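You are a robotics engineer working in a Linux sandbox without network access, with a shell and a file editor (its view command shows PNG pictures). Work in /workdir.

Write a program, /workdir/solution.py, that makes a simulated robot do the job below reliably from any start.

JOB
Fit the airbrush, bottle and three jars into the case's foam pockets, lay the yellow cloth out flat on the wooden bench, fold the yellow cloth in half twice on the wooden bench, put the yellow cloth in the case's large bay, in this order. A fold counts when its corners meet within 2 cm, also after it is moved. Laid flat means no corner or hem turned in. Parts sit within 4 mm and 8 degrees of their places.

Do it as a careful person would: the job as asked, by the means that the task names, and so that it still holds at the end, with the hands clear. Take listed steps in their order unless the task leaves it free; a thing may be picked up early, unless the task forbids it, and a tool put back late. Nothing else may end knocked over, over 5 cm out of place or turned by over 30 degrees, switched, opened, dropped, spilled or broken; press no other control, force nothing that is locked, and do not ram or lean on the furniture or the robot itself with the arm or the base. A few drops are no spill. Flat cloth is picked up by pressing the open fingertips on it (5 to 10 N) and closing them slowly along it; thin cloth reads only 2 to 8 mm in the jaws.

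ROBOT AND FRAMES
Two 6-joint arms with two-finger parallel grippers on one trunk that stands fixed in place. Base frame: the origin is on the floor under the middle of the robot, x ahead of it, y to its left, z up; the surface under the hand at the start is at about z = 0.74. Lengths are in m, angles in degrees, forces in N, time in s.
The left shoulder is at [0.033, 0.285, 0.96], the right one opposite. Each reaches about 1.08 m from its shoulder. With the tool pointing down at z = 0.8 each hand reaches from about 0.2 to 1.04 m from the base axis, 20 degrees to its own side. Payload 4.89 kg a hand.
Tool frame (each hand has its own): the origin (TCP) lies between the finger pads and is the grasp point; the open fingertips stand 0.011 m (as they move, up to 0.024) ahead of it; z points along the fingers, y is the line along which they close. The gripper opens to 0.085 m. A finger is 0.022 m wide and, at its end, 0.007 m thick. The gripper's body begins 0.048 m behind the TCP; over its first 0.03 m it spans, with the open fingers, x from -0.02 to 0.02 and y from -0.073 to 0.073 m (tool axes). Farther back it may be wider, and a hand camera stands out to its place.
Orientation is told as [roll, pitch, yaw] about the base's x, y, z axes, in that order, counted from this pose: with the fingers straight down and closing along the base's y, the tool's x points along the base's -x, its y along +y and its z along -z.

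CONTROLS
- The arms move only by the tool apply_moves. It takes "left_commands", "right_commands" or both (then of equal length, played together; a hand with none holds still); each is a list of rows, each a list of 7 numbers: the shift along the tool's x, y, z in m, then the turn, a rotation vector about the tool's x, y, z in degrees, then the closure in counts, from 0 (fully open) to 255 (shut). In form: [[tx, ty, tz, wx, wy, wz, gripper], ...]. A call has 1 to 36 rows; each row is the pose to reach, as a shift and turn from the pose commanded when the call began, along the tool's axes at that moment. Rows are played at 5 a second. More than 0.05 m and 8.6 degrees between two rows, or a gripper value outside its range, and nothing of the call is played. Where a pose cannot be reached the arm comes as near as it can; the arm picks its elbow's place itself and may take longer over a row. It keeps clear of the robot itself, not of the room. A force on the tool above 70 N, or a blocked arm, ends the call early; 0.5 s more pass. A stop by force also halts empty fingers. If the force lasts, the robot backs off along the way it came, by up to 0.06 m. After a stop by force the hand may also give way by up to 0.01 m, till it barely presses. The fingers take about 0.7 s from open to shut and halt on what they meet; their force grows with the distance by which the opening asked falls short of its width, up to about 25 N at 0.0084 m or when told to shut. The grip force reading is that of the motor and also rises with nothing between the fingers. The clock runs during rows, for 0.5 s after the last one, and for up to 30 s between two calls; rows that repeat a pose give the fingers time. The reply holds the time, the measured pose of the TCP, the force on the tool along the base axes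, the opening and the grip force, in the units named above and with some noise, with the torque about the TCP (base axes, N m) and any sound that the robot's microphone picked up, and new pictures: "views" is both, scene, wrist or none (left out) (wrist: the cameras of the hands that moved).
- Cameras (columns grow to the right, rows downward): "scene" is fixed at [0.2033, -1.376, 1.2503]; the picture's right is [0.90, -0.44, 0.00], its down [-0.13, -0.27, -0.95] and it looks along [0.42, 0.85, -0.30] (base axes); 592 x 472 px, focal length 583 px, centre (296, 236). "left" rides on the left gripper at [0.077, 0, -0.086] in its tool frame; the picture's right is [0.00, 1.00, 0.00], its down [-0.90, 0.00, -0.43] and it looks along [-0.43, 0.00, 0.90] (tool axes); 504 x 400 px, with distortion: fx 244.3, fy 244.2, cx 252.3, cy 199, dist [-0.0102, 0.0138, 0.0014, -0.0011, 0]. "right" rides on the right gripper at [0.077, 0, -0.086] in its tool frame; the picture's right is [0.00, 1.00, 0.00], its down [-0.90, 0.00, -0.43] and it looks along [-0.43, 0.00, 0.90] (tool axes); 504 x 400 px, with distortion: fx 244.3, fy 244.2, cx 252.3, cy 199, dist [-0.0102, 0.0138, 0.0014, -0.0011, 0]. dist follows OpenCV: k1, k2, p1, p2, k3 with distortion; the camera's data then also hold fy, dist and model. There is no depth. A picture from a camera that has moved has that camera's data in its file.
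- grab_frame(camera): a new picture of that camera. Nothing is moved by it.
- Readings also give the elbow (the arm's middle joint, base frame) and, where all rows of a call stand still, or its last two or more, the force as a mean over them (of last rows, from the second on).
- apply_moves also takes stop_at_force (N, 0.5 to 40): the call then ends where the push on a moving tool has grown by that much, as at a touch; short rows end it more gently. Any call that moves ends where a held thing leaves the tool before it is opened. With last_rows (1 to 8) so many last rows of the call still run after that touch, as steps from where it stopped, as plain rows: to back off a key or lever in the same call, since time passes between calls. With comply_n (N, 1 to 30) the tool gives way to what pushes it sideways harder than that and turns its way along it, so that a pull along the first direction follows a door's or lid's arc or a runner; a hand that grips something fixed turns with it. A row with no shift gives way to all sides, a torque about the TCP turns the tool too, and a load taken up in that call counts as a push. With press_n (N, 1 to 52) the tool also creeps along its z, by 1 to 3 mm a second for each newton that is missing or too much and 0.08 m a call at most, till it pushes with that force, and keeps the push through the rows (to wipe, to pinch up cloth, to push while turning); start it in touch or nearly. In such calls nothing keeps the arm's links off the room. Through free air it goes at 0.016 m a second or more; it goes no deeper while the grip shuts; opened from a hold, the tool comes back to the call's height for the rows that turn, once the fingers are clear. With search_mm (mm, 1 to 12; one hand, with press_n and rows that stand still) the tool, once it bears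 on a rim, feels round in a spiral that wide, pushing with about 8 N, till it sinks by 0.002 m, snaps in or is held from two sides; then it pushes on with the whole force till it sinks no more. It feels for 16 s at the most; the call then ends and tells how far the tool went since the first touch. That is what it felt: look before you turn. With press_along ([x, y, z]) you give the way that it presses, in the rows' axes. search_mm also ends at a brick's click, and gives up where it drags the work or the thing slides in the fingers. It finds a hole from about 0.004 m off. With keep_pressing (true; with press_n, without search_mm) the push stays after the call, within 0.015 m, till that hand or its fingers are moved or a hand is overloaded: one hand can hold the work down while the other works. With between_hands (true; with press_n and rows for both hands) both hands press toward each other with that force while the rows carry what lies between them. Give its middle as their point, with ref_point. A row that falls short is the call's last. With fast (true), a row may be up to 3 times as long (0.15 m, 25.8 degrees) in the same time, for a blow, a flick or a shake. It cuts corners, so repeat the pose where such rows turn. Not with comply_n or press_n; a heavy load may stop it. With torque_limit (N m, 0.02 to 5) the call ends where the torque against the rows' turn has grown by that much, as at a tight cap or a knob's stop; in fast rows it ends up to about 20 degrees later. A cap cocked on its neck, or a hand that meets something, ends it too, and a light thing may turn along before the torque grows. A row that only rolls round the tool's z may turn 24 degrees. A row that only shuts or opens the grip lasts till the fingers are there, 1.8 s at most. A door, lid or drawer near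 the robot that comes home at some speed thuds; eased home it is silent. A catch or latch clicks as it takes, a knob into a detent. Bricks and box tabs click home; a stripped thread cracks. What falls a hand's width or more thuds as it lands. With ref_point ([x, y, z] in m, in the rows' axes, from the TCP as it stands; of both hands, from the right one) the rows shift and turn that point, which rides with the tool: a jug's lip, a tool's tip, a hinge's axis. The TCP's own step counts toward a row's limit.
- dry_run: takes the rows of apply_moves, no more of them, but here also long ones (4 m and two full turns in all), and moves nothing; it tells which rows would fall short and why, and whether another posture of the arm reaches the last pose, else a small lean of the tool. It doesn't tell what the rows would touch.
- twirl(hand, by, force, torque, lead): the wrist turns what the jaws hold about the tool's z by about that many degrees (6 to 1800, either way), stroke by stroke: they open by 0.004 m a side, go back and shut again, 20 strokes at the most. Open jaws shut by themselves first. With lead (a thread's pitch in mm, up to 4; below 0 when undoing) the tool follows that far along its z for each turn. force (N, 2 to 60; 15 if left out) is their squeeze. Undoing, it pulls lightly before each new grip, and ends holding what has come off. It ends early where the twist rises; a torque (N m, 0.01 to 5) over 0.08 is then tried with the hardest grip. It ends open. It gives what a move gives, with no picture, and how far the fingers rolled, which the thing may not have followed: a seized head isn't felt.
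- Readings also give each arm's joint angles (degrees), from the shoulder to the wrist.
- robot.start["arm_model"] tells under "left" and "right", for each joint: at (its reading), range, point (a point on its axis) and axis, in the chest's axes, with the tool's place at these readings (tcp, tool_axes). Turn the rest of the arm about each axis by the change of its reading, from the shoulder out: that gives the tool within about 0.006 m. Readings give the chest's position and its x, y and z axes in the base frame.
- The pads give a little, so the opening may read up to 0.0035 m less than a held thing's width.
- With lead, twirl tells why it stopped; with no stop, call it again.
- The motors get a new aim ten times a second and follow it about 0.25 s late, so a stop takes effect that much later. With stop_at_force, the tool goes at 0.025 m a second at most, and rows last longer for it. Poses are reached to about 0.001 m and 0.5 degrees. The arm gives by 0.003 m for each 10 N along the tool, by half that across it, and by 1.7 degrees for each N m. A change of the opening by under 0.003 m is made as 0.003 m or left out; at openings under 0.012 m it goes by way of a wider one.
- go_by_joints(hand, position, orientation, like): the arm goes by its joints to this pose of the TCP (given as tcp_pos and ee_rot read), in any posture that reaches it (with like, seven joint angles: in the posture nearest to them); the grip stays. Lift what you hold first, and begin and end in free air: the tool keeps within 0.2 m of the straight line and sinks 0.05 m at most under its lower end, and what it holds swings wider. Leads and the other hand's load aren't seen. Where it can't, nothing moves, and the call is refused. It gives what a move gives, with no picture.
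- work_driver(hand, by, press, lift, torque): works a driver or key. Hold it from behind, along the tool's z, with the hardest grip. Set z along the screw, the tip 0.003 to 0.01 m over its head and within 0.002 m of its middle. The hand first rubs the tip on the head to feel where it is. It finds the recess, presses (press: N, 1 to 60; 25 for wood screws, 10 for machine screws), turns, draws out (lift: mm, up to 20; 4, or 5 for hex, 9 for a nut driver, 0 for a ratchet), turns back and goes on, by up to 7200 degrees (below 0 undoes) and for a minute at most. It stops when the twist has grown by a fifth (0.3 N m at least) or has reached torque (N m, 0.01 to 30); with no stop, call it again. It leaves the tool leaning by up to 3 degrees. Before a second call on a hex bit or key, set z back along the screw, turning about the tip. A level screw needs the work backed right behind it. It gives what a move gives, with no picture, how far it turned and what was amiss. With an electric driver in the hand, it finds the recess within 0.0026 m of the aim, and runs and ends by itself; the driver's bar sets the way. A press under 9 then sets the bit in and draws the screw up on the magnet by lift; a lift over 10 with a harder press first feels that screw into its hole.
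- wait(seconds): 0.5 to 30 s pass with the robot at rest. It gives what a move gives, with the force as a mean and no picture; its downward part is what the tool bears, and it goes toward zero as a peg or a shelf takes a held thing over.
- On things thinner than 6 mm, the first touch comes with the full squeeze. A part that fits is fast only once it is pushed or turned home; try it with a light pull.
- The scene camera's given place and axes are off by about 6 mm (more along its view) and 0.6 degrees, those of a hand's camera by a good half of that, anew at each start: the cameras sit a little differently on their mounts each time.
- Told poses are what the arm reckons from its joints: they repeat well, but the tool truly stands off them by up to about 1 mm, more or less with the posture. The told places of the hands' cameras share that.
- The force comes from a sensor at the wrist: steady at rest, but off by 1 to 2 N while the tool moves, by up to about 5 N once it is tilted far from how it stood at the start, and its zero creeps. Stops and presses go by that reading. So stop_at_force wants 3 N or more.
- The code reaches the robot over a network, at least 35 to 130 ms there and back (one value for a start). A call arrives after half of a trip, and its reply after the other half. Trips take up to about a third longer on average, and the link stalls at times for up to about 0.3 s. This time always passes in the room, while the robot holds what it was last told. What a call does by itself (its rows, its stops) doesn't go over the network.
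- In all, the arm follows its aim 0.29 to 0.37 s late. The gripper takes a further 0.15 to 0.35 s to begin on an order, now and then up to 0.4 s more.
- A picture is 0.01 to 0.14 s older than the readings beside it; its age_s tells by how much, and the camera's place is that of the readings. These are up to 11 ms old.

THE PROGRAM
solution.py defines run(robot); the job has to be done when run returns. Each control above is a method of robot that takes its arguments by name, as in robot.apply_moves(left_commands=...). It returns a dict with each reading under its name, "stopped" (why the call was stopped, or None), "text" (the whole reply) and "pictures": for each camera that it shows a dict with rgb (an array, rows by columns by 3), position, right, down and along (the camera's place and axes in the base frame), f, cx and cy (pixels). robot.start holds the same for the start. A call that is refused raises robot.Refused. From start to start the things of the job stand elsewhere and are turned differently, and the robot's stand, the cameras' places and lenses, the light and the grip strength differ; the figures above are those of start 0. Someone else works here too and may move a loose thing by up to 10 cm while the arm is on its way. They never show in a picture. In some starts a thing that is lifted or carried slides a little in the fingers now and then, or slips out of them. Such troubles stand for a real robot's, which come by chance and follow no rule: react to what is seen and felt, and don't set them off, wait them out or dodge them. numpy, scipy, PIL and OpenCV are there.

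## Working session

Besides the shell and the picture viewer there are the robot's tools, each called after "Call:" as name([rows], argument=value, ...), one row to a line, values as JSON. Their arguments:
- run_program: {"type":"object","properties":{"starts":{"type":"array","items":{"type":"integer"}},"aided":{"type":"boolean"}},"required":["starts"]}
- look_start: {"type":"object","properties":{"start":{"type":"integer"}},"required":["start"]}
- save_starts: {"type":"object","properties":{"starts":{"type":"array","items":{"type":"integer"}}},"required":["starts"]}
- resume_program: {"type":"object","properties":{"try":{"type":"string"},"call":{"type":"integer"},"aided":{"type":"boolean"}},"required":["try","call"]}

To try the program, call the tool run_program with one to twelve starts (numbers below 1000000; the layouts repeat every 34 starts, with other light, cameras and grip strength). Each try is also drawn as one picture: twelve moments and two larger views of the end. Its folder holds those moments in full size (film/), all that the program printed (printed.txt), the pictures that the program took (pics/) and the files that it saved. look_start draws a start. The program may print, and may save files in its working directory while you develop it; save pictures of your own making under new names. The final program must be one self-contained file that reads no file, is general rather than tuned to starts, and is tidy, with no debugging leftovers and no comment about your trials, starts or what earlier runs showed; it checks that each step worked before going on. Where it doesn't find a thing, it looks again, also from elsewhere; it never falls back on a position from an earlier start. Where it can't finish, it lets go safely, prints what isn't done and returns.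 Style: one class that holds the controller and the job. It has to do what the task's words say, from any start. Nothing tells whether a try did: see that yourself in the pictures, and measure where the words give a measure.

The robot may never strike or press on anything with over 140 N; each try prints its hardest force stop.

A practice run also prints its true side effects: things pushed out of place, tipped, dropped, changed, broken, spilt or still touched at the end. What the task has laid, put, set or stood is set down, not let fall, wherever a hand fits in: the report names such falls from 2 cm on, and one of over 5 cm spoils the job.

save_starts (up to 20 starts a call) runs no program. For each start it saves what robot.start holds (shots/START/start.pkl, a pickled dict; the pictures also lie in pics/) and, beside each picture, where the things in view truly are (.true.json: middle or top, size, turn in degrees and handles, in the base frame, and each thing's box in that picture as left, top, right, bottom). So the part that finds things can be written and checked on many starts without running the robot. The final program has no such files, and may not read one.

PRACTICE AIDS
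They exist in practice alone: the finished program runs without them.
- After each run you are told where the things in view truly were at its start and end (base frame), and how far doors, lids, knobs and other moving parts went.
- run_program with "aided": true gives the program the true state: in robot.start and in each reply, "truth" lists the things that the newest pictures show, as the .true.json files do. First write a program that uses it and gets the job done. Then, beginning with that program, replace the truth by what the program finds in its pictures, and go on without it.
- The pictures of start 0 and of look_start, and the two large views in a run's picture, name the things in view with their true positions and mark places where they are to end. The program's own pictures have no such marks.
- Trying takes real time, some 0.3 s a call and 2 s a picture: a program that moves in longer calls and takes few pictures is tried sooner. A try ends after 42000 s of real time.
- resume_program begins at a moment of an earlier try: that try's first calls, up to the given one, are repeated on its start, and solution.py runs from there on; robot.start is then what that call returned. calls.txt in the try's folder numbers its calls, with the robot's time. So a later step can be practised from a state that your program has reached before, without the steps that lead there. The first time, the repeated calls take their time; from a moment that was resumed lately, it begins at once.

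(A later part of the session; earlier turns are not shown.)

```bash
cd /workdir; cat src/00_head.py src/10_class.py src/20_arm.py src/30_motion.py
```

```text
"""Packs an airbrush kit into its case, then spreads, folds and stows the yellow cloth."""
import itertools
from types import SimpleNamespace as Record

import cv2
import numpy as np
from scipy import ndimage, optimize
from scipy.spatial.transform import Rotation

HANDS = ("left", "right")
OTHER = {"left": "right", "right": "left"}
UP = np.array([0.0, 0.0, 1.0])
TOOL_DOWN = np.diag([-1.0, 1.0, -1.0])
FULL_OPENING = 0.0853
CAMERA_PLACE = np.array([0.077, 0.0, -0.086])
HAND_BALLS = np.array([[0.08, 0, -0.095, 0.032], [0.05, 0, -0.125, 0.03], [0, 0.045, -0.06, 0.028],
                       [0, -0.045, -0.06, 0.028], [0, 0.035, -0.01, 0.022], [0, -0.035, -0.01, 0.022],
                       [0, 0, 0.005, 0.02]])
FINGER_REACH = 0.0238
CLEAR_HEIGHT = 0.15
# Straight pieces of the open gripper's outline as its own camera sees it: one half, tool axes, mm.
GRIPPER_EDGES = np.array([[9.1, -43.1, 9.0, 9.2, -47.8, 9.1], [-10.9, -42.4, -25.7, -10.9, -42.5, 8.4],
                          [-9.1, -42.9, 11.0, 5.4, -42.8, 11.0], [-11.0, -45.4, -27.0, -11.0, -42.3, -27.0],
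                          [17.2, -21.7, -58.7, 17.1, -29.1, -50.1], [11.0, -7.2, -49.7, 10.9, -13.6, -49.6],
                          [10.9, -0.6, -51.6, 10.6, -6.0, -50.0], [7.7, -55.1, -9.7, 7.7, -55.1, -24.6],
                          [8.4, -58.4, -32.6, 7.9, -65.3, -34.6]]).reshape(-1, 2, 3) / 1000

BENCH_SIZE = (0.79, 1.19)
BOARD_SIZE = (0.2, 0.24, 0.008)
MAP_STEP, SHAPE_STEP = 0.004, 0.0015
SURVEY_STOPS, SURVEY_HEIGHT = [(0.4, 0.36, -0.16), (0.56, 0.3, -0.24), (0.72, 0.36, -0.16)], 0.33

# The case in its own axes: the origin under its middle, the large bay toward +y.
CASE_SIZE = (0.2386, 0.3426, 0.0315)
BAY_MIDDLE, BAY_SIZE = np.array([0.0, 0.066, 0.004]), (0.232, 0.204)
FOAM_TOP, POCKET_FLOOR = 0.0245, 0.0135
ROUND_POCKETS = [(0.0838, -0.0677, 0.0199), (0.0239, -0.0657, 0.0164), (-0.0319, -0.0657, 0.0164), (-0.0877, -0.0657, 0.0164)]
AIRBRUSH_POCKET = np.array([
    (-81.7, -138), (-81.7, -121.2), (-52.7, -121.2), (-52.7, -95.8), (-33.1, -95.8), (-33.1, -121.2), (-18.6, -121.2),
    (-18.6, -111.4), (-7, -111.4), (-7, -121.2), (3.1, -121.2), (3.1, -103.7), (30.8, -103.7), (30.8, -121.2),
    (71.8, -121.2), (71.8, -138), (30.8, -138), (30.8, -155.5), (3.1, -155.5), (3.1, -138), (-3, -138), (-3, -163.5),
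    (-22.9, -163.5), (-22.9, -138)]) / 1000

CASE_SHARE = 0.32
PACK_STEPS = 26

CLOTH_SIDE = 0.33
HANG_HEIGHT = 0.52
HOLDS_CLOTH = 0.0007
CLOTH_STEPS = 40
PINCH = 0.05
HEM_IN, SIDE_IN, FOLD_IN = 0.014, 0.016, 0.022
MOST_PUSH = 0.038


class Trouble(Exception):
    """A step that can't be done."""


def unit(v):
    v = np.asarray(v, float)
    return v / max(np.linalg.norm(v), 1e-12)


def norm(v):
    return float(np.linalg.norm(v))


def wrap(degrees):
    return (degrees + 180.0) % 360.0 - 180.0


def turn(axis, degrees):
    return Rotation.from_rotvec(unit(axis) * degrees, degrees=True).as_matrix()


def tool(roll=0.0, pitch=0.0, yaw=0.0):
    """Tool axes (as columns) for an orientation as the robot tells it."""
    return Rotation.from_euler("xyz", [roll, pitch, yaw], degrees=True).as_matrix() @ TOOL_DOWN


def heading(v):
    return float(np.degrees(np.arctan2(v[1], v[0])))


def toward(degrees):
    return np.array([np.cos(np.radians(degrees)), np.sin(np.radians(degrees)), 0.0])


def at_height(p, z):
    return np.array([p[0], p[1], z], float)


def finger_reach(opening):
    """How far the fingertips stand ahead of the TCP."""
    return float(np.interp(opening, [0, 0.02, 0.04, 0.055, 0.07, FULL_OPENING], [FINGER_REACH, 0.0237, 0.0225, 0.0202, 0.0165, 0.011]))


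def angle_about(axis, a, b):
    """Angle from a to b round the axis."""
    a, b = a - axis * (a @ axis), b - axis * (b @ axis)
    return float(np.degrees(np.arctan2(axis @ np.cross(a, b), a @ b)))


def gap_between(balls, others):
    return float(np.min(np.linalg.norm(balls[:, None, :3] - others[None, :, :3], axis=2) - balls[:, 3:] - others[:, 3]))


def box_at(middle, yaw, size, top, rounding=0.0):
    return Record(middle=at_height(middle, 0), yaw=yaw, half=np.array(size[:2]) / 2 - rounding, top=top, rounding=rounding)


def outside(box, points):
    """Level distance of points from an upright box, below zero inside it."""
    local = np.abs((np.asarray(points)[..., :2] - box.middle[:2]) @ turn(UP, box.yaw)[:2, :2]) - box.half
    return np.linalg.norm(np.maximum(local, 0), axis=-1) + np.minimum(local.max(axis=-1), 0) - box.rounding


def placed(frame, pose):
    """A pose that is given in a frame's axes, in the axes that the frame is given in."""
    return frame[0] + frame[1] @ pose[0], frame[1] @ pose[1]


def relative(frame, pose):
    return frame[1].T @ (pose[0] - frame[0]), frame[1].T @ pose[1]


def backed(pose, distance):
    """A tool pose, drawn back along the fingers."""
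    return pose[0] - distance * pose[1][:, 2], pose[1]


def lifted(pose, height):
    return pose[0] + height * UP, pose[1]


def degrees_between(a, b):
    return float(np.degrees(np.arccos(np.clip(unit(a) @ unit(b), -1, 1))))


class Job:
    """The robot's controller and the job that it does."""

    def __init__(self, robot):
        self.robot = robot
        self.reading = dict(robot.start)
        self.closure = {hand: 0 for hand in HANDS}
        self.mount = {camera: np.zeros(6) for camera in HANDS + ("scene",)}
        self.wood = {}
        self.top = 0.74
        self.bench = Record(near=-9.0, far=9.0, right=-9.0, left=9.0)
        self.boxes = {}
        self.heap = None
        self.case = None
        self.parts = []
        self.packed = set()
        self.held_width = 0.0
        self.homes = {}
        self.cloth_at = None
        self.bitten = []
        self.holding = None
        self.led = np.zeros(3)
        self.tugged = False
        self.pleat = 0.0
        self.arms = {}
        for hand in HANDS:
            self.measure_arm(hand)

    # ------------------------------------------------------------------ arm geometry

    def measure_arm(self, hand):
        model = self.robot.start["arm_model"][hand]
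        chest = np.array(self.robot.start["chest position"])
        real = [0, 1, 3, 4, 5, 6]
        point = np.array(model["point"])[real] + chest
        axis = np.array(model["axis"])[real]
        tcp, axes = np.array(model["tcp"]) + chest, np.array(model["tool_axes"]).T
        across = unit(axis[1] * [1, 1, 0])
        ahead = np.cross(across, UP)
        in_plane = lambda v: np.hypot(v @ ahead, v[2])
        arm = Record(base=point[0], side=float((point[4] - point[0]) @ across),
                     upper=in_plane(point[2] - point[1]), fore=in_plane(point[3] - point[2]),
                     wrist=abs((point[5] - point[4]) @ axis[4]), hand=float((tcp - point[4]) @ axes[:, 2]),
                     limits=np.array(model["range"])[real], zero=np.zeros(6),
                     sign=np.sign([axis[0][2], 1, 1, axis[3] @ across, axis[4] @ ahead, axis[5] @ axes[:, 2]]))
        self.arms[hand] = arm
        arm.zero = np.array(model["at"])[real] - self.posture(hand, tcp, axes, wrapped=False).joints

    def posture(self, hand, p, R, wrapped=True):
        """Elbow-up joint angles and link ends for a tool pose; None where it is out of reach."""
        arm = self.arms[hand]
        z = R[:, 2]
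        centre = p - arm.hand * z
        span = norm((centre - arm.base)[:2])
        if span < abs(arm.side) + 0.08:
            return None
        swing = heading(centre - arm.base) - np.degrees(np.arcsin(arm.side / span))
        ahead, across = toward(swing), toward(swing + 90)
        link = unit(np.cross(z, across))
        wrist = centre - arm.wrist * link - arm.side * across
        out, rise = (wrist - arm.base) @ ahead, wrist[2] - arm.base[2]
        cos_bend = (out ** 2 + rise ** 2 - arm.upper ** 2 - arm.fore ** 2) / (2 * arm.upper * arm.fore)
        if abs(cos_bend) > 1:
            return None
        bend = np.arccos(cos_bend)
        lift = np.arctan2(rise, out) + np.arctan2(arm.fore * np.sin(bend), arm.upper + arm.fore * cos_bend)
        elbow = arm.base + arm.upper * (np.cos(lift) * ahead + np.sin(lift) * UP)
        dip = angle_about(across, ahead, link) + np.degrees(lift - bend)
        joints = arm.zero + arm.sign * [swing, -np.degrees(lift), np.degrees(bend), dip,
                                        angle_about(link, np.cross(across, link), z),
                                        angle_about(z, link, -R[:, 0])]
        if wrapped:
            middle = arm.limits.mean(axis=1)
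            joints = middle + wrap(joints - middle)
        return Record(joints=joints, elbow=elbow, wrist=wrist, knuckle=centre - arm.wrist * link, centre=centre,
                      across=across, link=link)

    def outline(self, hand, p, R, margin=4.0):
        """The arm at a pose as balls (x, y, z, radius), from the shoulder out; None where the pose is awkward."""
        arm, q = self.arms[hand], self.posture(hand, p, R)
        if q is None or np.any(q.joints < arm.limits[:, 0] + margin) or np.any(q.joints > arm.limits[:, 1] - margin):
            return None
        if q.joints[2] < 2 + 3 * margin or abs(q.joints[4] - 90) > 72:
            return None
        side, z = arm.side * q.across, R[:, 2]
        links = [(arm.base + side, q.elbow + side, 0.06, 5), (q.elbow, q.wrist, 0.055, 7),
                 (q.wrist, q.knuckle, 0.05, 3), (q.knuckle - 0.015 * q.link, q.centre, 0.048, 3),
                 (q.centre - 0.015 * z, p - 0.09 * z, 0.047, 5)]
        balls = [np.c_[np.linspace(a, b, count), np.full(count, radius)] for a, b, radius, count in links]
        return np.vstack(balls + [np.c_[p + HAND_BALLS[:, :3] @ R.T, HAND_BALLS[:, 3]]])

    def room(self, hand, p, R, margin=4.0):
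        """Clearance of the arm from the bench, what stands on it, the walls and the robot; -1 if out of reach."""
        balls = self.outline(hand, p, R, margin)
        if balls is None:
            return -1.0
        x, y, z, radius = balls[8:-3].T
        gaps = [z - self.top, np.maximum(x - 0.17, z - 0.9), self.bench.left - y, self.bench.far - x]
        gaps += [np.hypot(np.maximum(outside(box, balls[8:-3]), 0), np.maximum(z - box.top, 0)) for box in self.boxes.values()]
        upper_arm, wrist = balls[:4], balls[15:]
        return float(min(np.min(np.array(gaps) - radius), gap_between(upper_arm, wrist)))

    def apart(self, poses):
        """Clearance between the two arms; a hand that isn't named stays where it is."""
        balls = [self.outline(hand, *poses.get(hand, self.pose(hand)), margin=-2.0) for hand in HANDS]
        return -1.0 if balls[0] is None or balls[1] is None else gap_between(*balls)

    def within_arms(self, poses):
        """The poses, shifted toward the robot or away from it by as little as it takes to give the arms room."""
        tries = ({hand: (p + [shift, 0, 0], R) for hand, (p, R) in poses.items()} for shift in sorted(np.arange(-0.2, 0.1, 0.02), key=abs))
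        return next((moved for moved in tries if min(self.room(hand, *moved[hand]) for hand in moved) > 0.005), poses)

    def leeway(self, rows):
        """The least clearance of any kind along planned rows; -1 where a wrist would have to unwind."""
        total = len(next(iter(rows.values())))
        least, rolls = 1.0, None
        for k in sorted({*range(0, total, 1 + total // 12), total - 1}):
            poses = {hand: rows[hand][k] for hand in rows}
            least = min(least, self.apart(poses), *(self.room(hand, *poses[hand], margin=2.0) for hand in poses))
            if least <= -1:
                break
            before, rolls = rolls, np.array([self.posture(hand, *poses[hand]).joints[5] for hand in poses])
            if before is not None and np.abs(rolls - before).max() > 180:
                return -1.0
        return least

    # ------------------------------------------------------------------ motion

    def pose(self, hand):
        return np.array(self.reading[hand + "_tcp_pos"], float), tool(*self.reading[hand + "_ee_rot"])

    def opening(self, hand):
        return float(self.reading[hand + "_gripper_width"])

    def force(self, hand):
        return np.array(self.reading[hand + "_ft_force"], float)

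    def between(self, hand, start, end):
        """The straight way from one pose to another, rolling the wrist the way that its range allows."""
        (p0, R0), (p1, R1) = start, end
        local = R0.T @ R1
        axis = np.cross(UP, local[:, 2])
        swing = unit(axis) * np.degrees(np.arctan2(norm(axis), local[2, 2]))
        twist = heading((Rotation.from_rotvec(-swing, degrees=True).as_matrix() @ local)[:, 0])
        place = lambda t, roll: (p0 + t * (p1 - p0),
                                 R0 @ Rotation.from_rotvec(t * swing, degrees=True).as_matrix() @ turn(UP, t * roll))
        postures = [self.posture(hand, *place(t, twist)) for t in np.linspace(0, 1, 9)]
        rolls = np.array([q.joints[5] for q in postures if q is not None])
        if len(rolls) > 1:
            extra = (rolls[-1] - rolls[0]) - wrap(np.diff(rolls)).sum()
            twist += 360.0 * round(extra / 360.0) * self.arms[hand].sign[5]
        return (lambda t: place(t, twist)), norm(p1 - p0), norm(swing), abs(twist)

    def plan(self, targets, speed, turn_speed=38.0):
        """Poses, row by row, that take the hands through their waypoints together, easing in and out."""
        legs = {}
        for hand, points in targets.items():
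            points = [self.pose(hand)] + list(points)
            legs[hand] = [self.between(hand, a, b) for a, b in zip(points, points[1:])]
        count = max(len(leg) for leg in legs.values())
        lasts = [max(max(leg[k][1] / speed, np.hypot(leg[k][2], leg[k][3]) / turn_speed, 1e-4)
                     for leg in legs.values() if k < len(leg)) for k in range(count)]
        ends = np.concatenate([[0], np.cumsum(lasts)])
        steps = int(np.ceil(ends[-1] * 5))
        pace = np.array([0.5] + [1.0] * (steps - 1) + [0.5, 0.15]) if steps > 1 else np.array([0.8, 0.2])
        rows = {hand: [] for hand in targets}
        for moment in np.cumsum(pace) / pace.sum() * ends[-1]:
            k = int(min(np.searchsorted(ends, moment, side="right") - 1, count - 1))
            for hand, leg in legs.items():
                rows[hand].append(leg[k][0](min((moment - ends[k]) / lasts[k], 1.0)) if k < len(leg) else leg[-1][0](1.0))
        return rows

    def play(self, poses, closures=None, **options):
        """Plays rows of absolute poses; True where all of them were played."""
        total = len(next(iter(poses.values())))
        calls = int(np.ceil(total / 36))
        origin = {hand: self.pose(hand) for hand in poses}
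        for chunk in np.array_split(np.arange(total), calls):
            commands = {}
            for hand, rows in poses.items():
                p0, R0 = origin[hand]
                grips = (closures or {}).get(hand) or [self.closure[hand]] * total
                commands[hand + "_commands"] = [
                    [*map(float, R0.T @ (rows[k][0] - p0)),
                     *map(float, Rotation.from_matrix(R0.T @ rows[k][1]).as_rotvec(degrees=True)), int(grips[k])]
                    for k in chunk]
                origin[hand] = rows[chunk[-1]]
                self.closure[hand] = int(grips[chunk[-1]])
            reply = self.robot.apply_moves(**commands, **options)
            self.reading.update(reply)
            if reply["stopped"] or "out of reach" in reply["text"]:
                return False
        return True

    def move(self, targets, speed=0.22, opening=None, turn_speed=38.0, **options):
        """Takes each hand in targets through its list of poses; the jaws go to the opening on the way."""
        if opening is not None:
            for hand in targets:
                self.closure[hand] = self.counts(opening)
        return self.play(self.plan(targets, speed, turn_speed), **options)

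    def hurry(self, targets, **options):
        """A brisk move, for empty hands in free air."""
        return self.move(targets, speed=0.38, turn_speed=70.0, fast=True, **options)

    def travel(self, goals, brisk=False, **options):
        """Takes the hands to their goals by the first of a few ways that keeps clear of everything."""
        raised = lambda pose, z: (at_height(pose[0], max(pose[0][2], self.top + z)), pose[1])
        ways = [[{hand: [goal] for hand, goal in goals.items()}]]
        for z in (0.18, 0.3):
            ways.append([{hand: [raised(self.pose(hand), z), raised(goal, z), goal] for hand, goal in goals.items()}])
        ways.append([{hand: [raised(self.pose(hand), 0.18), self.park(hand), raised(goal, 0.18), goal]
                      for hand, goal in goals.items()}])
        best = None
        for way in ways:
            least = self.leeway(self.plan(way[0], 0.22))
            if best is None or least > best[0] + 0.003:
                best = (least, way[0])
            if least > 0.012:
                break
        return self.hurry(best[1], **options) if brisk else self.move(best[1], **options)

    def park(self, hand):
        x, y, yaw = {"left": (0.42, 0.42, -45), "right": (0.4, -0.56, 20)}[hand]
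        return np.array([x, y, self.top + 0.28]), tool(yaw=yaw)

    @staticmethod
    def side(hand):
        return 1 if hand == "left" else -1

    def idle(self):
        return [hand for hand in HANDS if hand != self.holding]

    def others_parked(self, poses):
        """The poses, and the parking place for an idle hand that has none."""
        return {**{hand: self.park(hand) for hand in self.idle()}, **poses}

    def come(self, poses, opening):
        """Brings empty hands to their poses from above."""
        self.rise(self.idle())
        self.closure.update({hand: self.counts(opening) for hand in poses})
        over = {hand: (at_height(p, max(p[2], self.top + CLEAR_HEIGHT)), R) for hand, (p, R) in poses.items()}
        self.travel(self.others_parked(over), brisk=True)
        if any(over[hand][0][2] > poses[hand][0][2] + 0.001 for hand in poses):
            self.move({hand: [pose] for hand, pose in poses.items()}, speed=0.09)

    def rise(self, hands):
        """Takes hands straight up, till they are clear of all that is on the bench."""
        low = [hand for hand in hands if self.pose(hand)[0][2] < self.top + CLEAR_HEIGHT - 0.005]
        if low:
            self.move({hand: [(at_height(self.pose(hand)[0], self.top + CLEAR_HEIGHT), self.pose(hand)[1])] for hand in low}, speed=0.15)

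    def go(self, hand, p=None, R=None, **options):
        here, axes = self.pose(hand)
        return self.move({hand: [(here if p is None else np.asarray(p, float), axes if R is None else R)]}, **options)

    def shift(self, hands, by, **options):
        return self.move({hand: [(self.pose(hand)[0] + by, self.pose(hand)[1])] for hand in hands}, **options)

    @staticmethod
    def counts(opening):
        return int(round(np.clip(255 * (1 - opening / FULL_OPENING), 0, 255)))

    def jaws(self, hands, opening, rows=1, **options):
        """Takes the jaws to an opening, over so many rows."""
        closures = {hand: [round(c) for c in np.linspace(self.closure[hand], self.counts(opening), rows + 1)[1:]]
                    for hand in hands}
        return self.play({hand: [self.pose(hand)] * rows for hand in hands}, closures, **options)

    def put_down(self):
        """Sets down whatever the hands hold, where they are, and takes them clear."""
        hands = [hand for hand in HANDS if self.closure[hand] == 255 and self.opening(hand) > HOLDS_CLOTH]
        down_to = lambda z: {hand: [(at_height(self.pose(hand)[0], min(self.pose(hand)[0][2], self.top + z)), self.pose(hand)[1])] for hand in hands}
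        if hands:
            self.move(down_to(0.17), speed=0.12)
            self.move(down_to(FINGER_REACH + 0.004), speed=0.025, stop_at_force=5)
            self.jaws(hands, max(map(self.opening, hands)) + 0.025, rows=3)
        self.holding = None
        self.rise(HANDS)

    def rest(self, seconds=0.5):
        self.reading.update(self.robot.wait(seconds=seconds))
```

```bash
cd /workdir; cat src/75_lay.py src/80_cloth.py
```

```text
    # ------------------------------------------------------------------ pinching and laying

    def footing(self, place, R, opening):
        """The pose in which fingers that come down at a place meet something, and how far a fingertip is off the ground then."""
        points = at_height(place, 0) + finger_points(opening) @ R.T
        boxes = [box for name, box in self.boxes.items() if name not in ("case", "shirt")] + case_boxes(self.case)
        z = max(self.top - points[:, 2].min(), *((box.top - points[:, 2])[outside(box, points) < 0.003].max(initial=0) for box in boxes))
        fingertips = place + np.outer([1, -1], R[:, 1]) * (opening + 0.007) / 2
        return (at_height(place, z), R), z - finger_reach(opening) - self.ground(fingertips).min()

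    def grip_choices(self, places, opening, level=True):
        """Poses for hands that close along given directions at given places, the roomiest first."""
        found = []
        for flips in itertools.product((-90, 90), repeat=len(places)):
            stands = {hand: self.footing(p, tool(yaw=heading(closing) + flip), opening) for (hand, (p, closing)), flip in zip(places.items(), flips)}
            grips = {hand: pose for hand, (pose, _) in stands.items()}
            between = self.apart(self.others_parked(grips))
            if min(between, *(self.room(hand, *lifted(grips[hand], z), margin=2.0) for hand in grips for z in (0, 0.13))) > 0.004:
                if not level or all(off < 0.001 for _, off in stands.values()):
                    roll = sum(max(abs(self.posture(hand, *grips[hand]).joints[5]) - 100, 0) for hand in grips)
                    found.append((min(between, 0.1) - 0.001 * roll, grips))
        return [grips for _, grips in sorted(found, key=lambda entry: -entry[0])]

    def press(self, hands, force):
        self.play({hand: [self.pose(hand)] * 6 for hand in hands}, press_n=force)

    def touch_down(self, grips, opening, force):
        """Sets open fingertips on the cloth."""
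        self.come({hand: lifted(pose, 0.025) for hand, pose in grips.items()}, opening)
        self.move({hand: [lifted(pose, 0.006)] for hand, pose in grips.items()}, speed=0.025, stop_at_force=6)
        self.press(grips, force)

    def rub(self, hands, openings, shift, force, rows):
        """Takes the jaws from one opening to another and the hands along, with the fingertips pressed down all the while."""
        shares = np.clip(np.arange(rows + 2) / rows, 0, 1)
        widths = np.interp(shares, [0, 1], openings)
        ways = [(t, finger_reach(openings[0]) - finger_reach(width)) for t, width in zip(shares, widths)]
        self.play({hand: [(self.pose(hand)[0] + t * shift + sink * self.pose(hand)[1][:, 2], self.pose(hand)[1]) for t, sink in ways[:1] + ways[:-1]]
                   for hand in hands}, {hand: [self.counts(width) for width in widths] for hand in hands}, press_n=force)

    def pinch(self, grips, opening, force=8, drift=0.0):
        """Pinches the lying cloth and lifts it a little; False where a hand has got none."""
        self.touch_down(grips, opening, force)
        self.rub(grips, (opening, 0.0), drift, force, self.pinch_rows)
        self.shift(list(grips), 0.025 * UP, speed=0.06)
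        return all(HOLDS_CLOTH < self.opening(hand) < 0.014 for hand in grips)

    pinch_rows = 10
    outer_only = False

    def land(self, hands, back=0.0):
        """Lowers shut fingers onto the cloth that they hold, moving back over the last of the way."""
        ways = {}
        for hand in hands:
            p, R = self.pose(hand)
            z = self.ground(p, 0.012) + FINGER_REACH + 0.005
            ways[hand] = [(at_height(p, min(p[2], z + 0.026)), R), (at_height(p + back, z), R)]
        self.move(ways, speed=0.05)

    def unpinch(self, hands):
        """Undoes a pinch that went wrong."""
        self.land(hands)
        self.press(hands, 5)
        self.rub(hands, (0.0, PINCH), 0.0, 5, 4)
        self.rise(hands)

    def smooth_out(self, out):
        """Sets the held hem down, pointing toward out, and draws its pleats flat."""
        self.land(HANDS, -0.025 * out)
        if self.outer_only:
            self.move({hand: [leaned(self.pose(hand), 0.0, out, 7)] for hand in HANDS})
        self.press(HANDS, 4 if self.outer_only else 6)
        self.rub(HANDS, (0.0, 0.062), 0.076 * out, 4 if self.outer_only else 6, 11)
        self.rise(HANDS)

    def release(self, hands, out, opening=0.044):
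        """Lets the laid cloth go, the hands moving toward out so that the fingers behind don't rub over it."""
        share = np.linspace(0, 1, 5)[[1, 2, 3, 4, 4]]
        self.play({hand: [(self.pose(hand)[0] + t * opening / 2 * out, self.pose(hand)[1]) for t in share] for hand in hands},
                  {hand: [self.counts(min(1.5 * t, 1) * opening) for t in share] for hand in hands})
        self.rise(hands)

    @staticmethod
    def in_frame(poses, facing):
        """Poses as seen from their middle, looking in a direction."""
        frame, middle = turn(UP, facing), np.mean([p for p, _ in poses.values()], axis=0)
        return {hand: (frame.T @ (p - middle) * [1, 1, 0], frame.T @ R) for hand, (p, R) in poses.items()}

    def drag_way(self, lay):
        """Waypoints that lay down cloth hanging so deep under the fingers, trailing as they move out to their end."""
        frame, depth, touch = turn(UP, lay.out), lay.depth, lay.depth + FINGER_REACH
        steps = [(-depth - lay.slide, touch + 0.03, lay.lean), (-depth - lay.slide + 0.005, touch + 0.012, lay.lean),
                 (-depth, touch - 0.02, lay.lean), (-0.02, lay.height + 0.008, 0), (0.0, lay.height, 0)]
        return {hand: [(at_height(lay.end + frame @ (p + [x, 0, 0]), self.ground(lay.end + frame @ p, 0.015) + z),
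                        frame @ turn([0, 1, 0], lean) @ R) for x, z, lean in steps] for hand, (p, R) in lay.hold.items()}

    def plan_lay(self, holds, outline, depth, final=True, slide=0.07, height=0.032, course=0):
        """Finds where to lay the cloth; or None.

        Each way to hold it gives the hands' poses and the heading in which it may be dragged from them. The outline is
        seen from the hands' middle, looking that way. Unless the lay is final, the cloth may lie on the board."""
        grid, found = self.bench_grid(0.0125), []
        off_all, off_tall, off_tall_on_way = self.free_map(), self.free_map(0.02), self.free_map(0.02, edge=False)
        for (grips, facing), out in itertools.product(holds, range(-180, 180, 10)):
            hold, frame, ends = self.in_frame(grips, facing), turn(UP, out), grid
            if abs(wrap(out - facing)) > 125 or (len(hold) == 2 and unit(frame @ hold["left"][0])[1] < -0.01):
                continue
            for hand, (p, _) in hold.items():
                ends = ends[self.within_reach(hand, ends + frame @ (p + [0.05, 0, 0]), 0.31, 0.9)
                            & self.within_reach(hand, ends + frame @ (p - [depth + slide, 0, 0]), 0.3, 0.92)]
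            lying = ends[:, None] + outline @ frame.T
            clear = off_all(lying).min(axis=1)
            gap = np.minimum(clear if final else off_tall(lying).min(axis=1), off_tall_on_way(lying - slide * toward(out)).min(axis=1) + 0.02)
            merit = (np.minimum(gap, 0.04) + 0.1 * np.minimum(clear, 0.08) + 0.2 * np.minimum(off_all(lying - 0.09 * toward(out)).min(axis=1), 0)
                     - (0.008 + course / 3000) * abs(np.sin(np.radians(out - course))) - 4e-5 * abs(wrap(out - facing))
                     - 0.03 * np.linalg.norm(lying.mean(axis=1)[:, :2] - [0.62, 0], axis=1))
            found += [(merit[k] - 1e-4 * lean, Record(grips=grips, hold=hold, end=ends[k], out=out, swing=wrap(out - facing), gap=gap[k], depth=depth,
                                                      slide=slide, height=height, lean=lean))
                      for k in np.argsort(-merit)[:15:3] for lean in (0, 22)]
        return next((lay for _, lay in sorted(found, key=lambda entry: -entry[0])[:120] if self.can_lay(lay)), None)

    def can_lay(self, lay):
        rows = {hand: [lifted(lay.grips[hand], 0.03), *points, lifted((points[-1][0] + 0.05 * toward(lay.out), points[-1][1]), 0.12)]
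                for hand, points in self.drag_way(lay).items()}
        return self.leeway({hand: rows.get(hand, [self.park(hand)] * 7) for hand in HANDS}) > 0.006

    def carry_to(self, goals):
        """Carries the cloth to where the hands are at their goals, turning two hands as one."""
        if len(goals) == 1:
            return self.move({hand: [goal] for hand, goal in goals.items()}, speed=0.13, turn_speed=30)
        start = {hand: self.pose(hand) for hand in HANDS}
        middles = [(poses["left"][0] + poses["right"][0]) / 2 for poses in (start, goals)]
        lines = [poses["left"][0] - poses["right"][0] for poses in (start, goals)]
        swing = wrap(heading(lines[1]) - heading(lines[0]))
        ways = {hand: Rotation.from_matrix(start[hand][1].T @ turn(UP, -swing) @ goals[hand][1]).as_rotvec() for hand in HANDS}
        targets = {hand: [] for hand in HANDS}
        for t in np.linspace(0, 1, 2 + int(abs(swing) / 15))[1:]:
            line = toward(heading(lines[0]) + t * swing) * (norm(lines[0]) + t * (norm(lines[1]) - norm(lines[0])))
            for hand in HANDS:
                targets[hand].append((middles[0] + t * (middles[1] - middles[0]) + self.side(hand) * line / 2,
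                                      turn(UP, t * swing) @ start[hand][1] @ Rotation.from_rotvec(t * ways[hand]).as_matrix()))
        return self.move(targets, speed=0.16, turn_speed=34)

    def drag(self, lay):
        """Lays the hanging cloth down."""
        points = self.drag_way(lay)
        self.carry_to({hand: way[0] for hand, way in points.items()})
        self.cloth_at = lay.end - lay.depth / 2 * toward(lay.out)
        self.keep_hold(points)
        self.move({hand: way[1:] for hand, way in points.items()}, speed=0.11)
        self.keep_hold(points)

    # ------------------------------------------------------------------ laying the cloth out flat

    def bite(self, shape):
        """Takes the cloth by a lobe of it and lifts it; gives the hand."""
        inner = shape.inner[::37]
        depth = np.linalg.norm(inner[:, None] - shape.rim[::5], axis=2).min(axis=1)
        merit = np.linalg.norm(inner - shape.middle, axis=1) - 3 * np.maximum(0.028 - depth, 0) + np.minimum(self.free(inner, 0.02), 0.06)
        for point in self.bitten[-3:] + [tip.p for tip in tips(shape) if roughness(tip) < 0.012]:
            merit -= 0.08 * (np.linalg.norm(inner - point, axis=1) < 0.05)
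        for level, p in itertools.product((True, False), inner[np.argsort(-merit)[:40:2]]):
            for hand in sorted(HANDS, key=lambda hand: abs(norm(p - self.arms[hand].base) - 0.6)):
                for grips in self.grip_choices({hand: (p, np.cross(UP, unit(p - shape.middle)))}, 0.06, level):
                    self.bitten.append(p)
                    if not self.pinch(grips, 0.06, 7):
                        raise Trouble("the jaws missed the cloth")
                    self.move({hand: [self.within_arms({hand: lifted(grips[hand], 0.26)})[hand]]})
                    return hand
        raise Trouble("the cloth is out of reach")

    def open_out(self, shape):
        """Lays the crumpled cloth down as a triangle, keeps one end in hand, and spreads it by that end and a free corner."""
        self.find_diagonal(self.bite(shape))
        grips = {hand: self.pose(hand) for hand in HANDS}
        outline = rim_of([(0.02, 0.235), (0.02, -0.235), (-0.25, -0.05), (-0.25, 0.05)])
        lay = self.plan_lay([(grips, 0), (grips, 180)], outline, 0.22, final=False)
        if lay is None:
            raise Trouble("there is no room to lay the cloth down")
        self.drag(lay)
        apex = lay.end - 0.22 * toward(lay.out)
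        hand = min(HANDS, key=lambda hand: abs(norm((apex - self.arms[hand].base)[:2]) - 0.6))
        self.holding = OTHER[hand]
        self.release([hand], toward(lay.out))
        held = Record(p=at_height(self.pose(self.holding)[0], 0))
        for _ in range(3):
            self.cloth_at = (2 * apex + self.pose(hand)[0]) / 3
            shape = self.see_cloth(0.33, looks=1)
            corners = [tip for tip in tips(shape) if 0.21 < norm(tip.p - held.p) < 0.355 and tip.angle > 55]
            if not any(self.spread({hand: tip, self.holding: held}, shape, 0.29) for tip in sorted(corners, key=roughness)):
                break
            if not self.holding:
                return
        raise Trouble("no free corner of the cloth was to be had")

    def best_sides(self, shape, crosswise=False):
        """The sides by which to take the nearly open cloth, the best first: whole hems across from what is amiss."""
        found = sides(shape)
        amiss = lambda side: min([0.06] + [other.fault for other in found if other.inward @ side.inward < -0.7])
        rank = lambda side: side.fault - 0.15 * amiss(side) - 0.002 * side.inward @ self.led + 0.02 * crosswise * abs(side.inward @ self.led)
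        return sorted((side for side in found if side.fault < 0.1), key=rank)

    @staticmethod
    def by_hands(ends):
        """The ways to share two places out between the hands."""
        return [dict(zip(HANDS, pair)) for pair in sorted((ends, ends[::-1]), key=lambda pair: pair[1].p[1] - pair[0].p[1])
                if unit(pair[0].p - pair[1].p)[1] > -0.3]

    def lay_again(self, shape, crosswise=False):
        """Spreads the nearly open cloth anew; False where no two corners are fit for that."""
        return any(self.spread(corners, shape, 0.27) for side in self.best_sides(shape, crosswise) for corners in self.by_hands(side.ends))

    def tug(self, shape, side):
        """Slides the cloth along by one hem, so that what is tucked under at its other end rolls out; False where there is no room."""
        line = np.cross(UP, side.inward)
        on_hem = lambda tip: tip.p + 0.007 * side.inward + 0.036 * line * np.sign(line @ (side.middle - tip.p))
        clear = min(self.free(shape.rim).min(), 0) - 0.003
        for pull, corners in itertools.product((0.1, 0.08, 0.06), self.by_hands(side.ends)):
            shift = -pull * side.inward
            if self.free(shape.rim + shift).min() > clear:
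                for grips in self.grip_choices({hand: (on_hem(tip), line) for hand, tip in corners.items()}, 0.04):
                    if self.leeway({hand: [(p + t * shift + z * UP, R) for t, z in ((0.5, 0), (1, 0), (1, 0.13))] for hand, (p, R) in grips.items()}) > 0.004:
                        self.touch_down(grips, 0.04, 5)
                        self.rub(HANDS, (0.04, 0.04), shift, 5, 8)
                        self.cloth_at = self.cloth_at + shift
                        return True
        return False

    def spread(self, corners, shape, depth):
        """Lifts the cloth by two neighbouring corners and lays it out trailing; False where the hands have no room for that."""
        line = unit(corners["left"].p - corners["right"].p)
        inward = np.cross(UP, line) * np.sign(np.cross(UP, line) @ (shape.middle - corners["left"].p))
        places = {}
        for hand in self.idle():
            along, across = sorted((turn(UP, way) @ -corners[hand].out for way in (45, -45)), key=lambda side: side @ inward)
            places[hand] = corners[hand].p + SIDE_IN * along + (HEM_IN + PINCH / 2) * across, across
        choices = [{**{hand: self.pose(hand) for hand in HANDS}, **grips} for grips in self.grip_choices(places, PINCH)[:2]]
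        holds = [({hand: squared(pose, line) for hand, pose in grips.items()}, heading(-inward)) for grips in choices]
        lay = self.plan_lay(holds, oblong(depth - 0.03, CLOTH_SIDE, CLOTH_SIDE), depth, slide=0.05, height=0.07)
        if lay is None or lay.gap < -0.025:
            return False
        grips = choices[[hold is lay.grips for hold, _ in holds].index(True)]
        if not self.pinch({hand: grips[hand] for hand in places}, PINCH):
            self.unpinch(list(places))
            return True
        self.holding = None
        start = {hand: way[0] for hand, way in self.drag_way(lay).items()}
        onward = ((start["left"][0] + start["right"][0] - grips["left"][0] - grips["right"][0]) / 2 + 0.14 * inward) / 2
        steps = [self.within_arms({hand: (at_height(p + shift, self.top + z), R) for hand, (p, R) in lay.grips.items()})
                 for shift, z in ((0.08 * inward, 0.17), (onward, depth + 0.03))]
        self.move({hand: [step[hand] for step in steps] for hand in HANDS}, speed=0.17)
        self.carry_to(start)
        if len(places) == 1 or norm(corners["left"].p - corners["right"].p) < CLOTH_SIDE - 0.005:
            self.stretch()
        lay.hold = {hand: (unit(p) * (self.span() - 0.0005) / 2, R) for hand, (p, R) in lay.hold.items()}
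        self.drag(lay)
        self.led = toward(lay.out)
        self.smooth_out(self.led)
        self.cloth_at = lay.end - 0.075 * self.led
        return True

    # ------------------------------------------------------------------ folding and stowing

    def fold_holds(self, shape, spines):
        """Ways to pinch the cloth at both ends of the line of its next fold, each with the heading in which to lay it then.

        The half that comes to lie on top creeps forward in laying, so the line is set back by a little."""
        box, holds = bounds(shape), []
        for k, way in itertools.product([int(box.size.argmax())] if spines else (0, 1), (1, -1)):
            across, line = way * box.axes[:, k], box.axes[:, 1 - k]
            ends = [Record(out=out, hem=bool(spines) and out @ spines[0] < 0) for out in (line, -line)]
            for end in ends:
                inset = self.hem_in if end.hem else 0.01 if spines else FOLD_IN
                end.p = (halfway(shape, box.middle + (box.size[1 - k] / 2 - FOLD_IN) * end.out, across) + (FOLD_IN - inset) * end.out
                         - self.set_back[len(spines)] * across)
            for pair in self.by_hands(ends):
                for grips in self.grip_choices({hand: (end.p, across) for hand, end in pair.items()}, PINCH)[:1]:
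                    holds.append(({hand: leaned(grips[hand], PINCH, end.out, self.hem_lean * end.hem) for hand, end in pair.items()}, heading(across)))
        return holds

    hem_in, hem_lean, set_back, fold_force = FOLD_IN, 0, (0.002, 0.004), 10

    def fold(self, shape, spines):
        """Lifts the cloth by its middle line and lays it down doubled; gives the sides on which its folds then lie."""
        depth = (CLOTH_SIDE - PINCH) / 2
        lay = self.plan_lay(self.fold_holds(shape, spines), oblong(depth, CLOTH_SIDE / 2, CLOTH_SIDE / (1 + len(spines))), depth,
                            slide=0.06, height=0.031 + 0.003 * len(spines), course=0 if spines else 90)
        if lay is None:
            raise Trouble("the hands have no room to fold the cloth")
        if not self.pinch(lay.grips, PINCH, self.fold_force if spines else 8) or not self.has_layers(spines):
            self.unpinch(HANDS)
            return spines
        self.move({hand: [(at_height(p, self.top + depth + FINGER_REACH + 0.03), R)] for hand, (p, R) in lay.grips.items()}, speed=0.12)
        self.drag(lay)
        self.release(HANDS, toward(lay.out))
        return [turn(UP, lay.swing) @ spine for spine in spines] + [toward(lay.out)]

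    def has_layers(self, spines):
        if not spines:
            self.pleat = min(map(self.opening, HANDS))
        return not spines or min(map(self.opening, HANDS)) > self.pleat + 0.0007

    scoop_in, scoop_lean = 0.03, 5

    def stow(self, shape, spines):
        """Scoops the folded cloth up by its last fold and lays it into the bay; gives the sides on which its folds then lie."""
        box = bounds(shape)
        k = int(np.argmax(np.abs(spines[-1] @ box.axes)))
        way = box.axes[:, k] * np.sign(spines[-1] @ box.axes[:, k])
        opening, depth = self.scoop_in + 0.012, box.size[k] - self.scoop_in
        place = box.middle + (box.size[k] / 2 - self.scoop_in + opening / 2) * way
        self.check_case(self.close_up(self.case[0], self.top + 0.2))
        bay = self.case[0] + self.case[1] @ BAY_MIDDLE
        holds = [{hand: leaned(grips[hand], opening, way, self.scoop_lean)} for hand in HANDS[::-1] for grips in self.grip_choices({hand: (place, way)}, opening)]
        lays = [Record(grips=grips, hold=self.in_frame(grips, heading(way)), out=out, swing=wrap(out - heading(way)), depth=depth, slide=0.035,
                       end=bay + (depth - CLOTH_SIDE / 4 + 0.004) * toward(out), height=0.037, lean=0)
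                for grips in holds for out in heading(self.case[1][:, 0]) + np.array([0, 180, 90, 270])]
        crosswise = lambda lay: abs(toward(lay.out) @ self.case[1][:, 1]) > 0.5
        lay = next(filter(self.can_lay, sorted(lays, key=lambda lay: abs(lay.swing) + 200 * crosswise(lay))), None)
        if lay is None:
            raise Trouble("the hands have no room to carry the cloth to the bay")
        (hand, (p, R)), = lay.grips.items()
        if not self.pinch(lay.grips, opening, 10, -opening / 2 * R[:, 1] * np.sign(R[:, 1] @ way)):
            self.release([hand], way)
            return spines
        start = self.drag_way(lay)[hand][0]
        line = np.linspace(p, start[0], 20)
        height = max(box.top for box in self.boxes.values() if outside(box, line).min() < 0.11) + depth + FINGER_REACH + 0.02
        self.move({hand: [(at_height(p - 0.5 * depth * way, height), R)]}, speed=0.1)
        self.carry_to({hand: (at_height(start[0], height), start[1])})
        self.drag(lay)
        self.release([hand], toward(lay.out), 0.036)
        return [turn(UP, lay.swing) @ spine for spine in spines]

    def in_bay(self, shape):
        return bool(np.all(np.abs(((shape.rim - self.case[0]) @ self.case[1] - BAY_MIDDLE)[:, :2]) < np.array(BAY_SIZE) / 2 + 0.008))

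    def flatten(self, shape, lays):
        """One step toward the cloth lying flat: a tug after each lay that left it nearly so, else another lay."""
        share, best = shape.area / CLOTH_SIDE ** 2, self.best_sides(shape)[:1]
        tug, self.tugged = not self.tugged and share > 0.82 and best and best[0].fault < 0.02, False
        if tug and self.tug(shape, best[0]):
            self.tugged = True
        elif share < 0.66 or not self.lay_again(shape, crosswise=lays > 6):
            self.open_out(shape)

    def put_cloth_away(self):
        """Takes the cloth on, step by step, from whatever state it is seen in."""
        spines, lays = [], 0
        for _ in range(CLOTH_STEPS):
            try:
                if self.cloth_at is None:
                    self.survey()
                    if self.cloth_at is None:
                        break
                shape = self.see_cloth()
                if not neat(shape, len(spines), lays):
                    spines = []
                    lays += 1
                    self.flatten(shape, lays)
                elif len(spines) == 2:
                    if self.in_bay(shape):
                        return
                    spines = self.stow(shape, spines)
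                elif self.free(shape.rim).min() > -0.008 or spines or not self.lay_again(shape):
                    spines = self.fold(shape, spines)
            except Trouble as trouble:
                print("trying again:", trouble)
                self.put_down()
        raise Trouble("the cloth isn't folded in the bay")

    def check_all(self):
        """Looks whether the parts are still in their pockets, and fits in again what isn't."""
        self.boxes = {name: box for name, box in self.boxes.items() if name not in self.packed}
        if not self.check_pockets(range(len(PLACES))):
            self.pack()

    def run(self):
        steps = [("finding the way round", self.calibrate), ("fitting the parts into their pockets", self.pack),
                 ("making room on the bench", self.make_room), ("laying out, folding and stowing the cloth", self.put_cloth_away),
                 ("the last check of the pockets", self.check_all)]
        try:
            while steps:
                steps[0][1]()
                steps.pop(0)
        except (Trouble, self.robot.Refused) as trouble:
            print(f"stopped, since {trouble}; not done:", ", ".join(name for name, _ in steps))
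        self.put_down()
        self.travel(self.others_parked({}), brisk=True)
```

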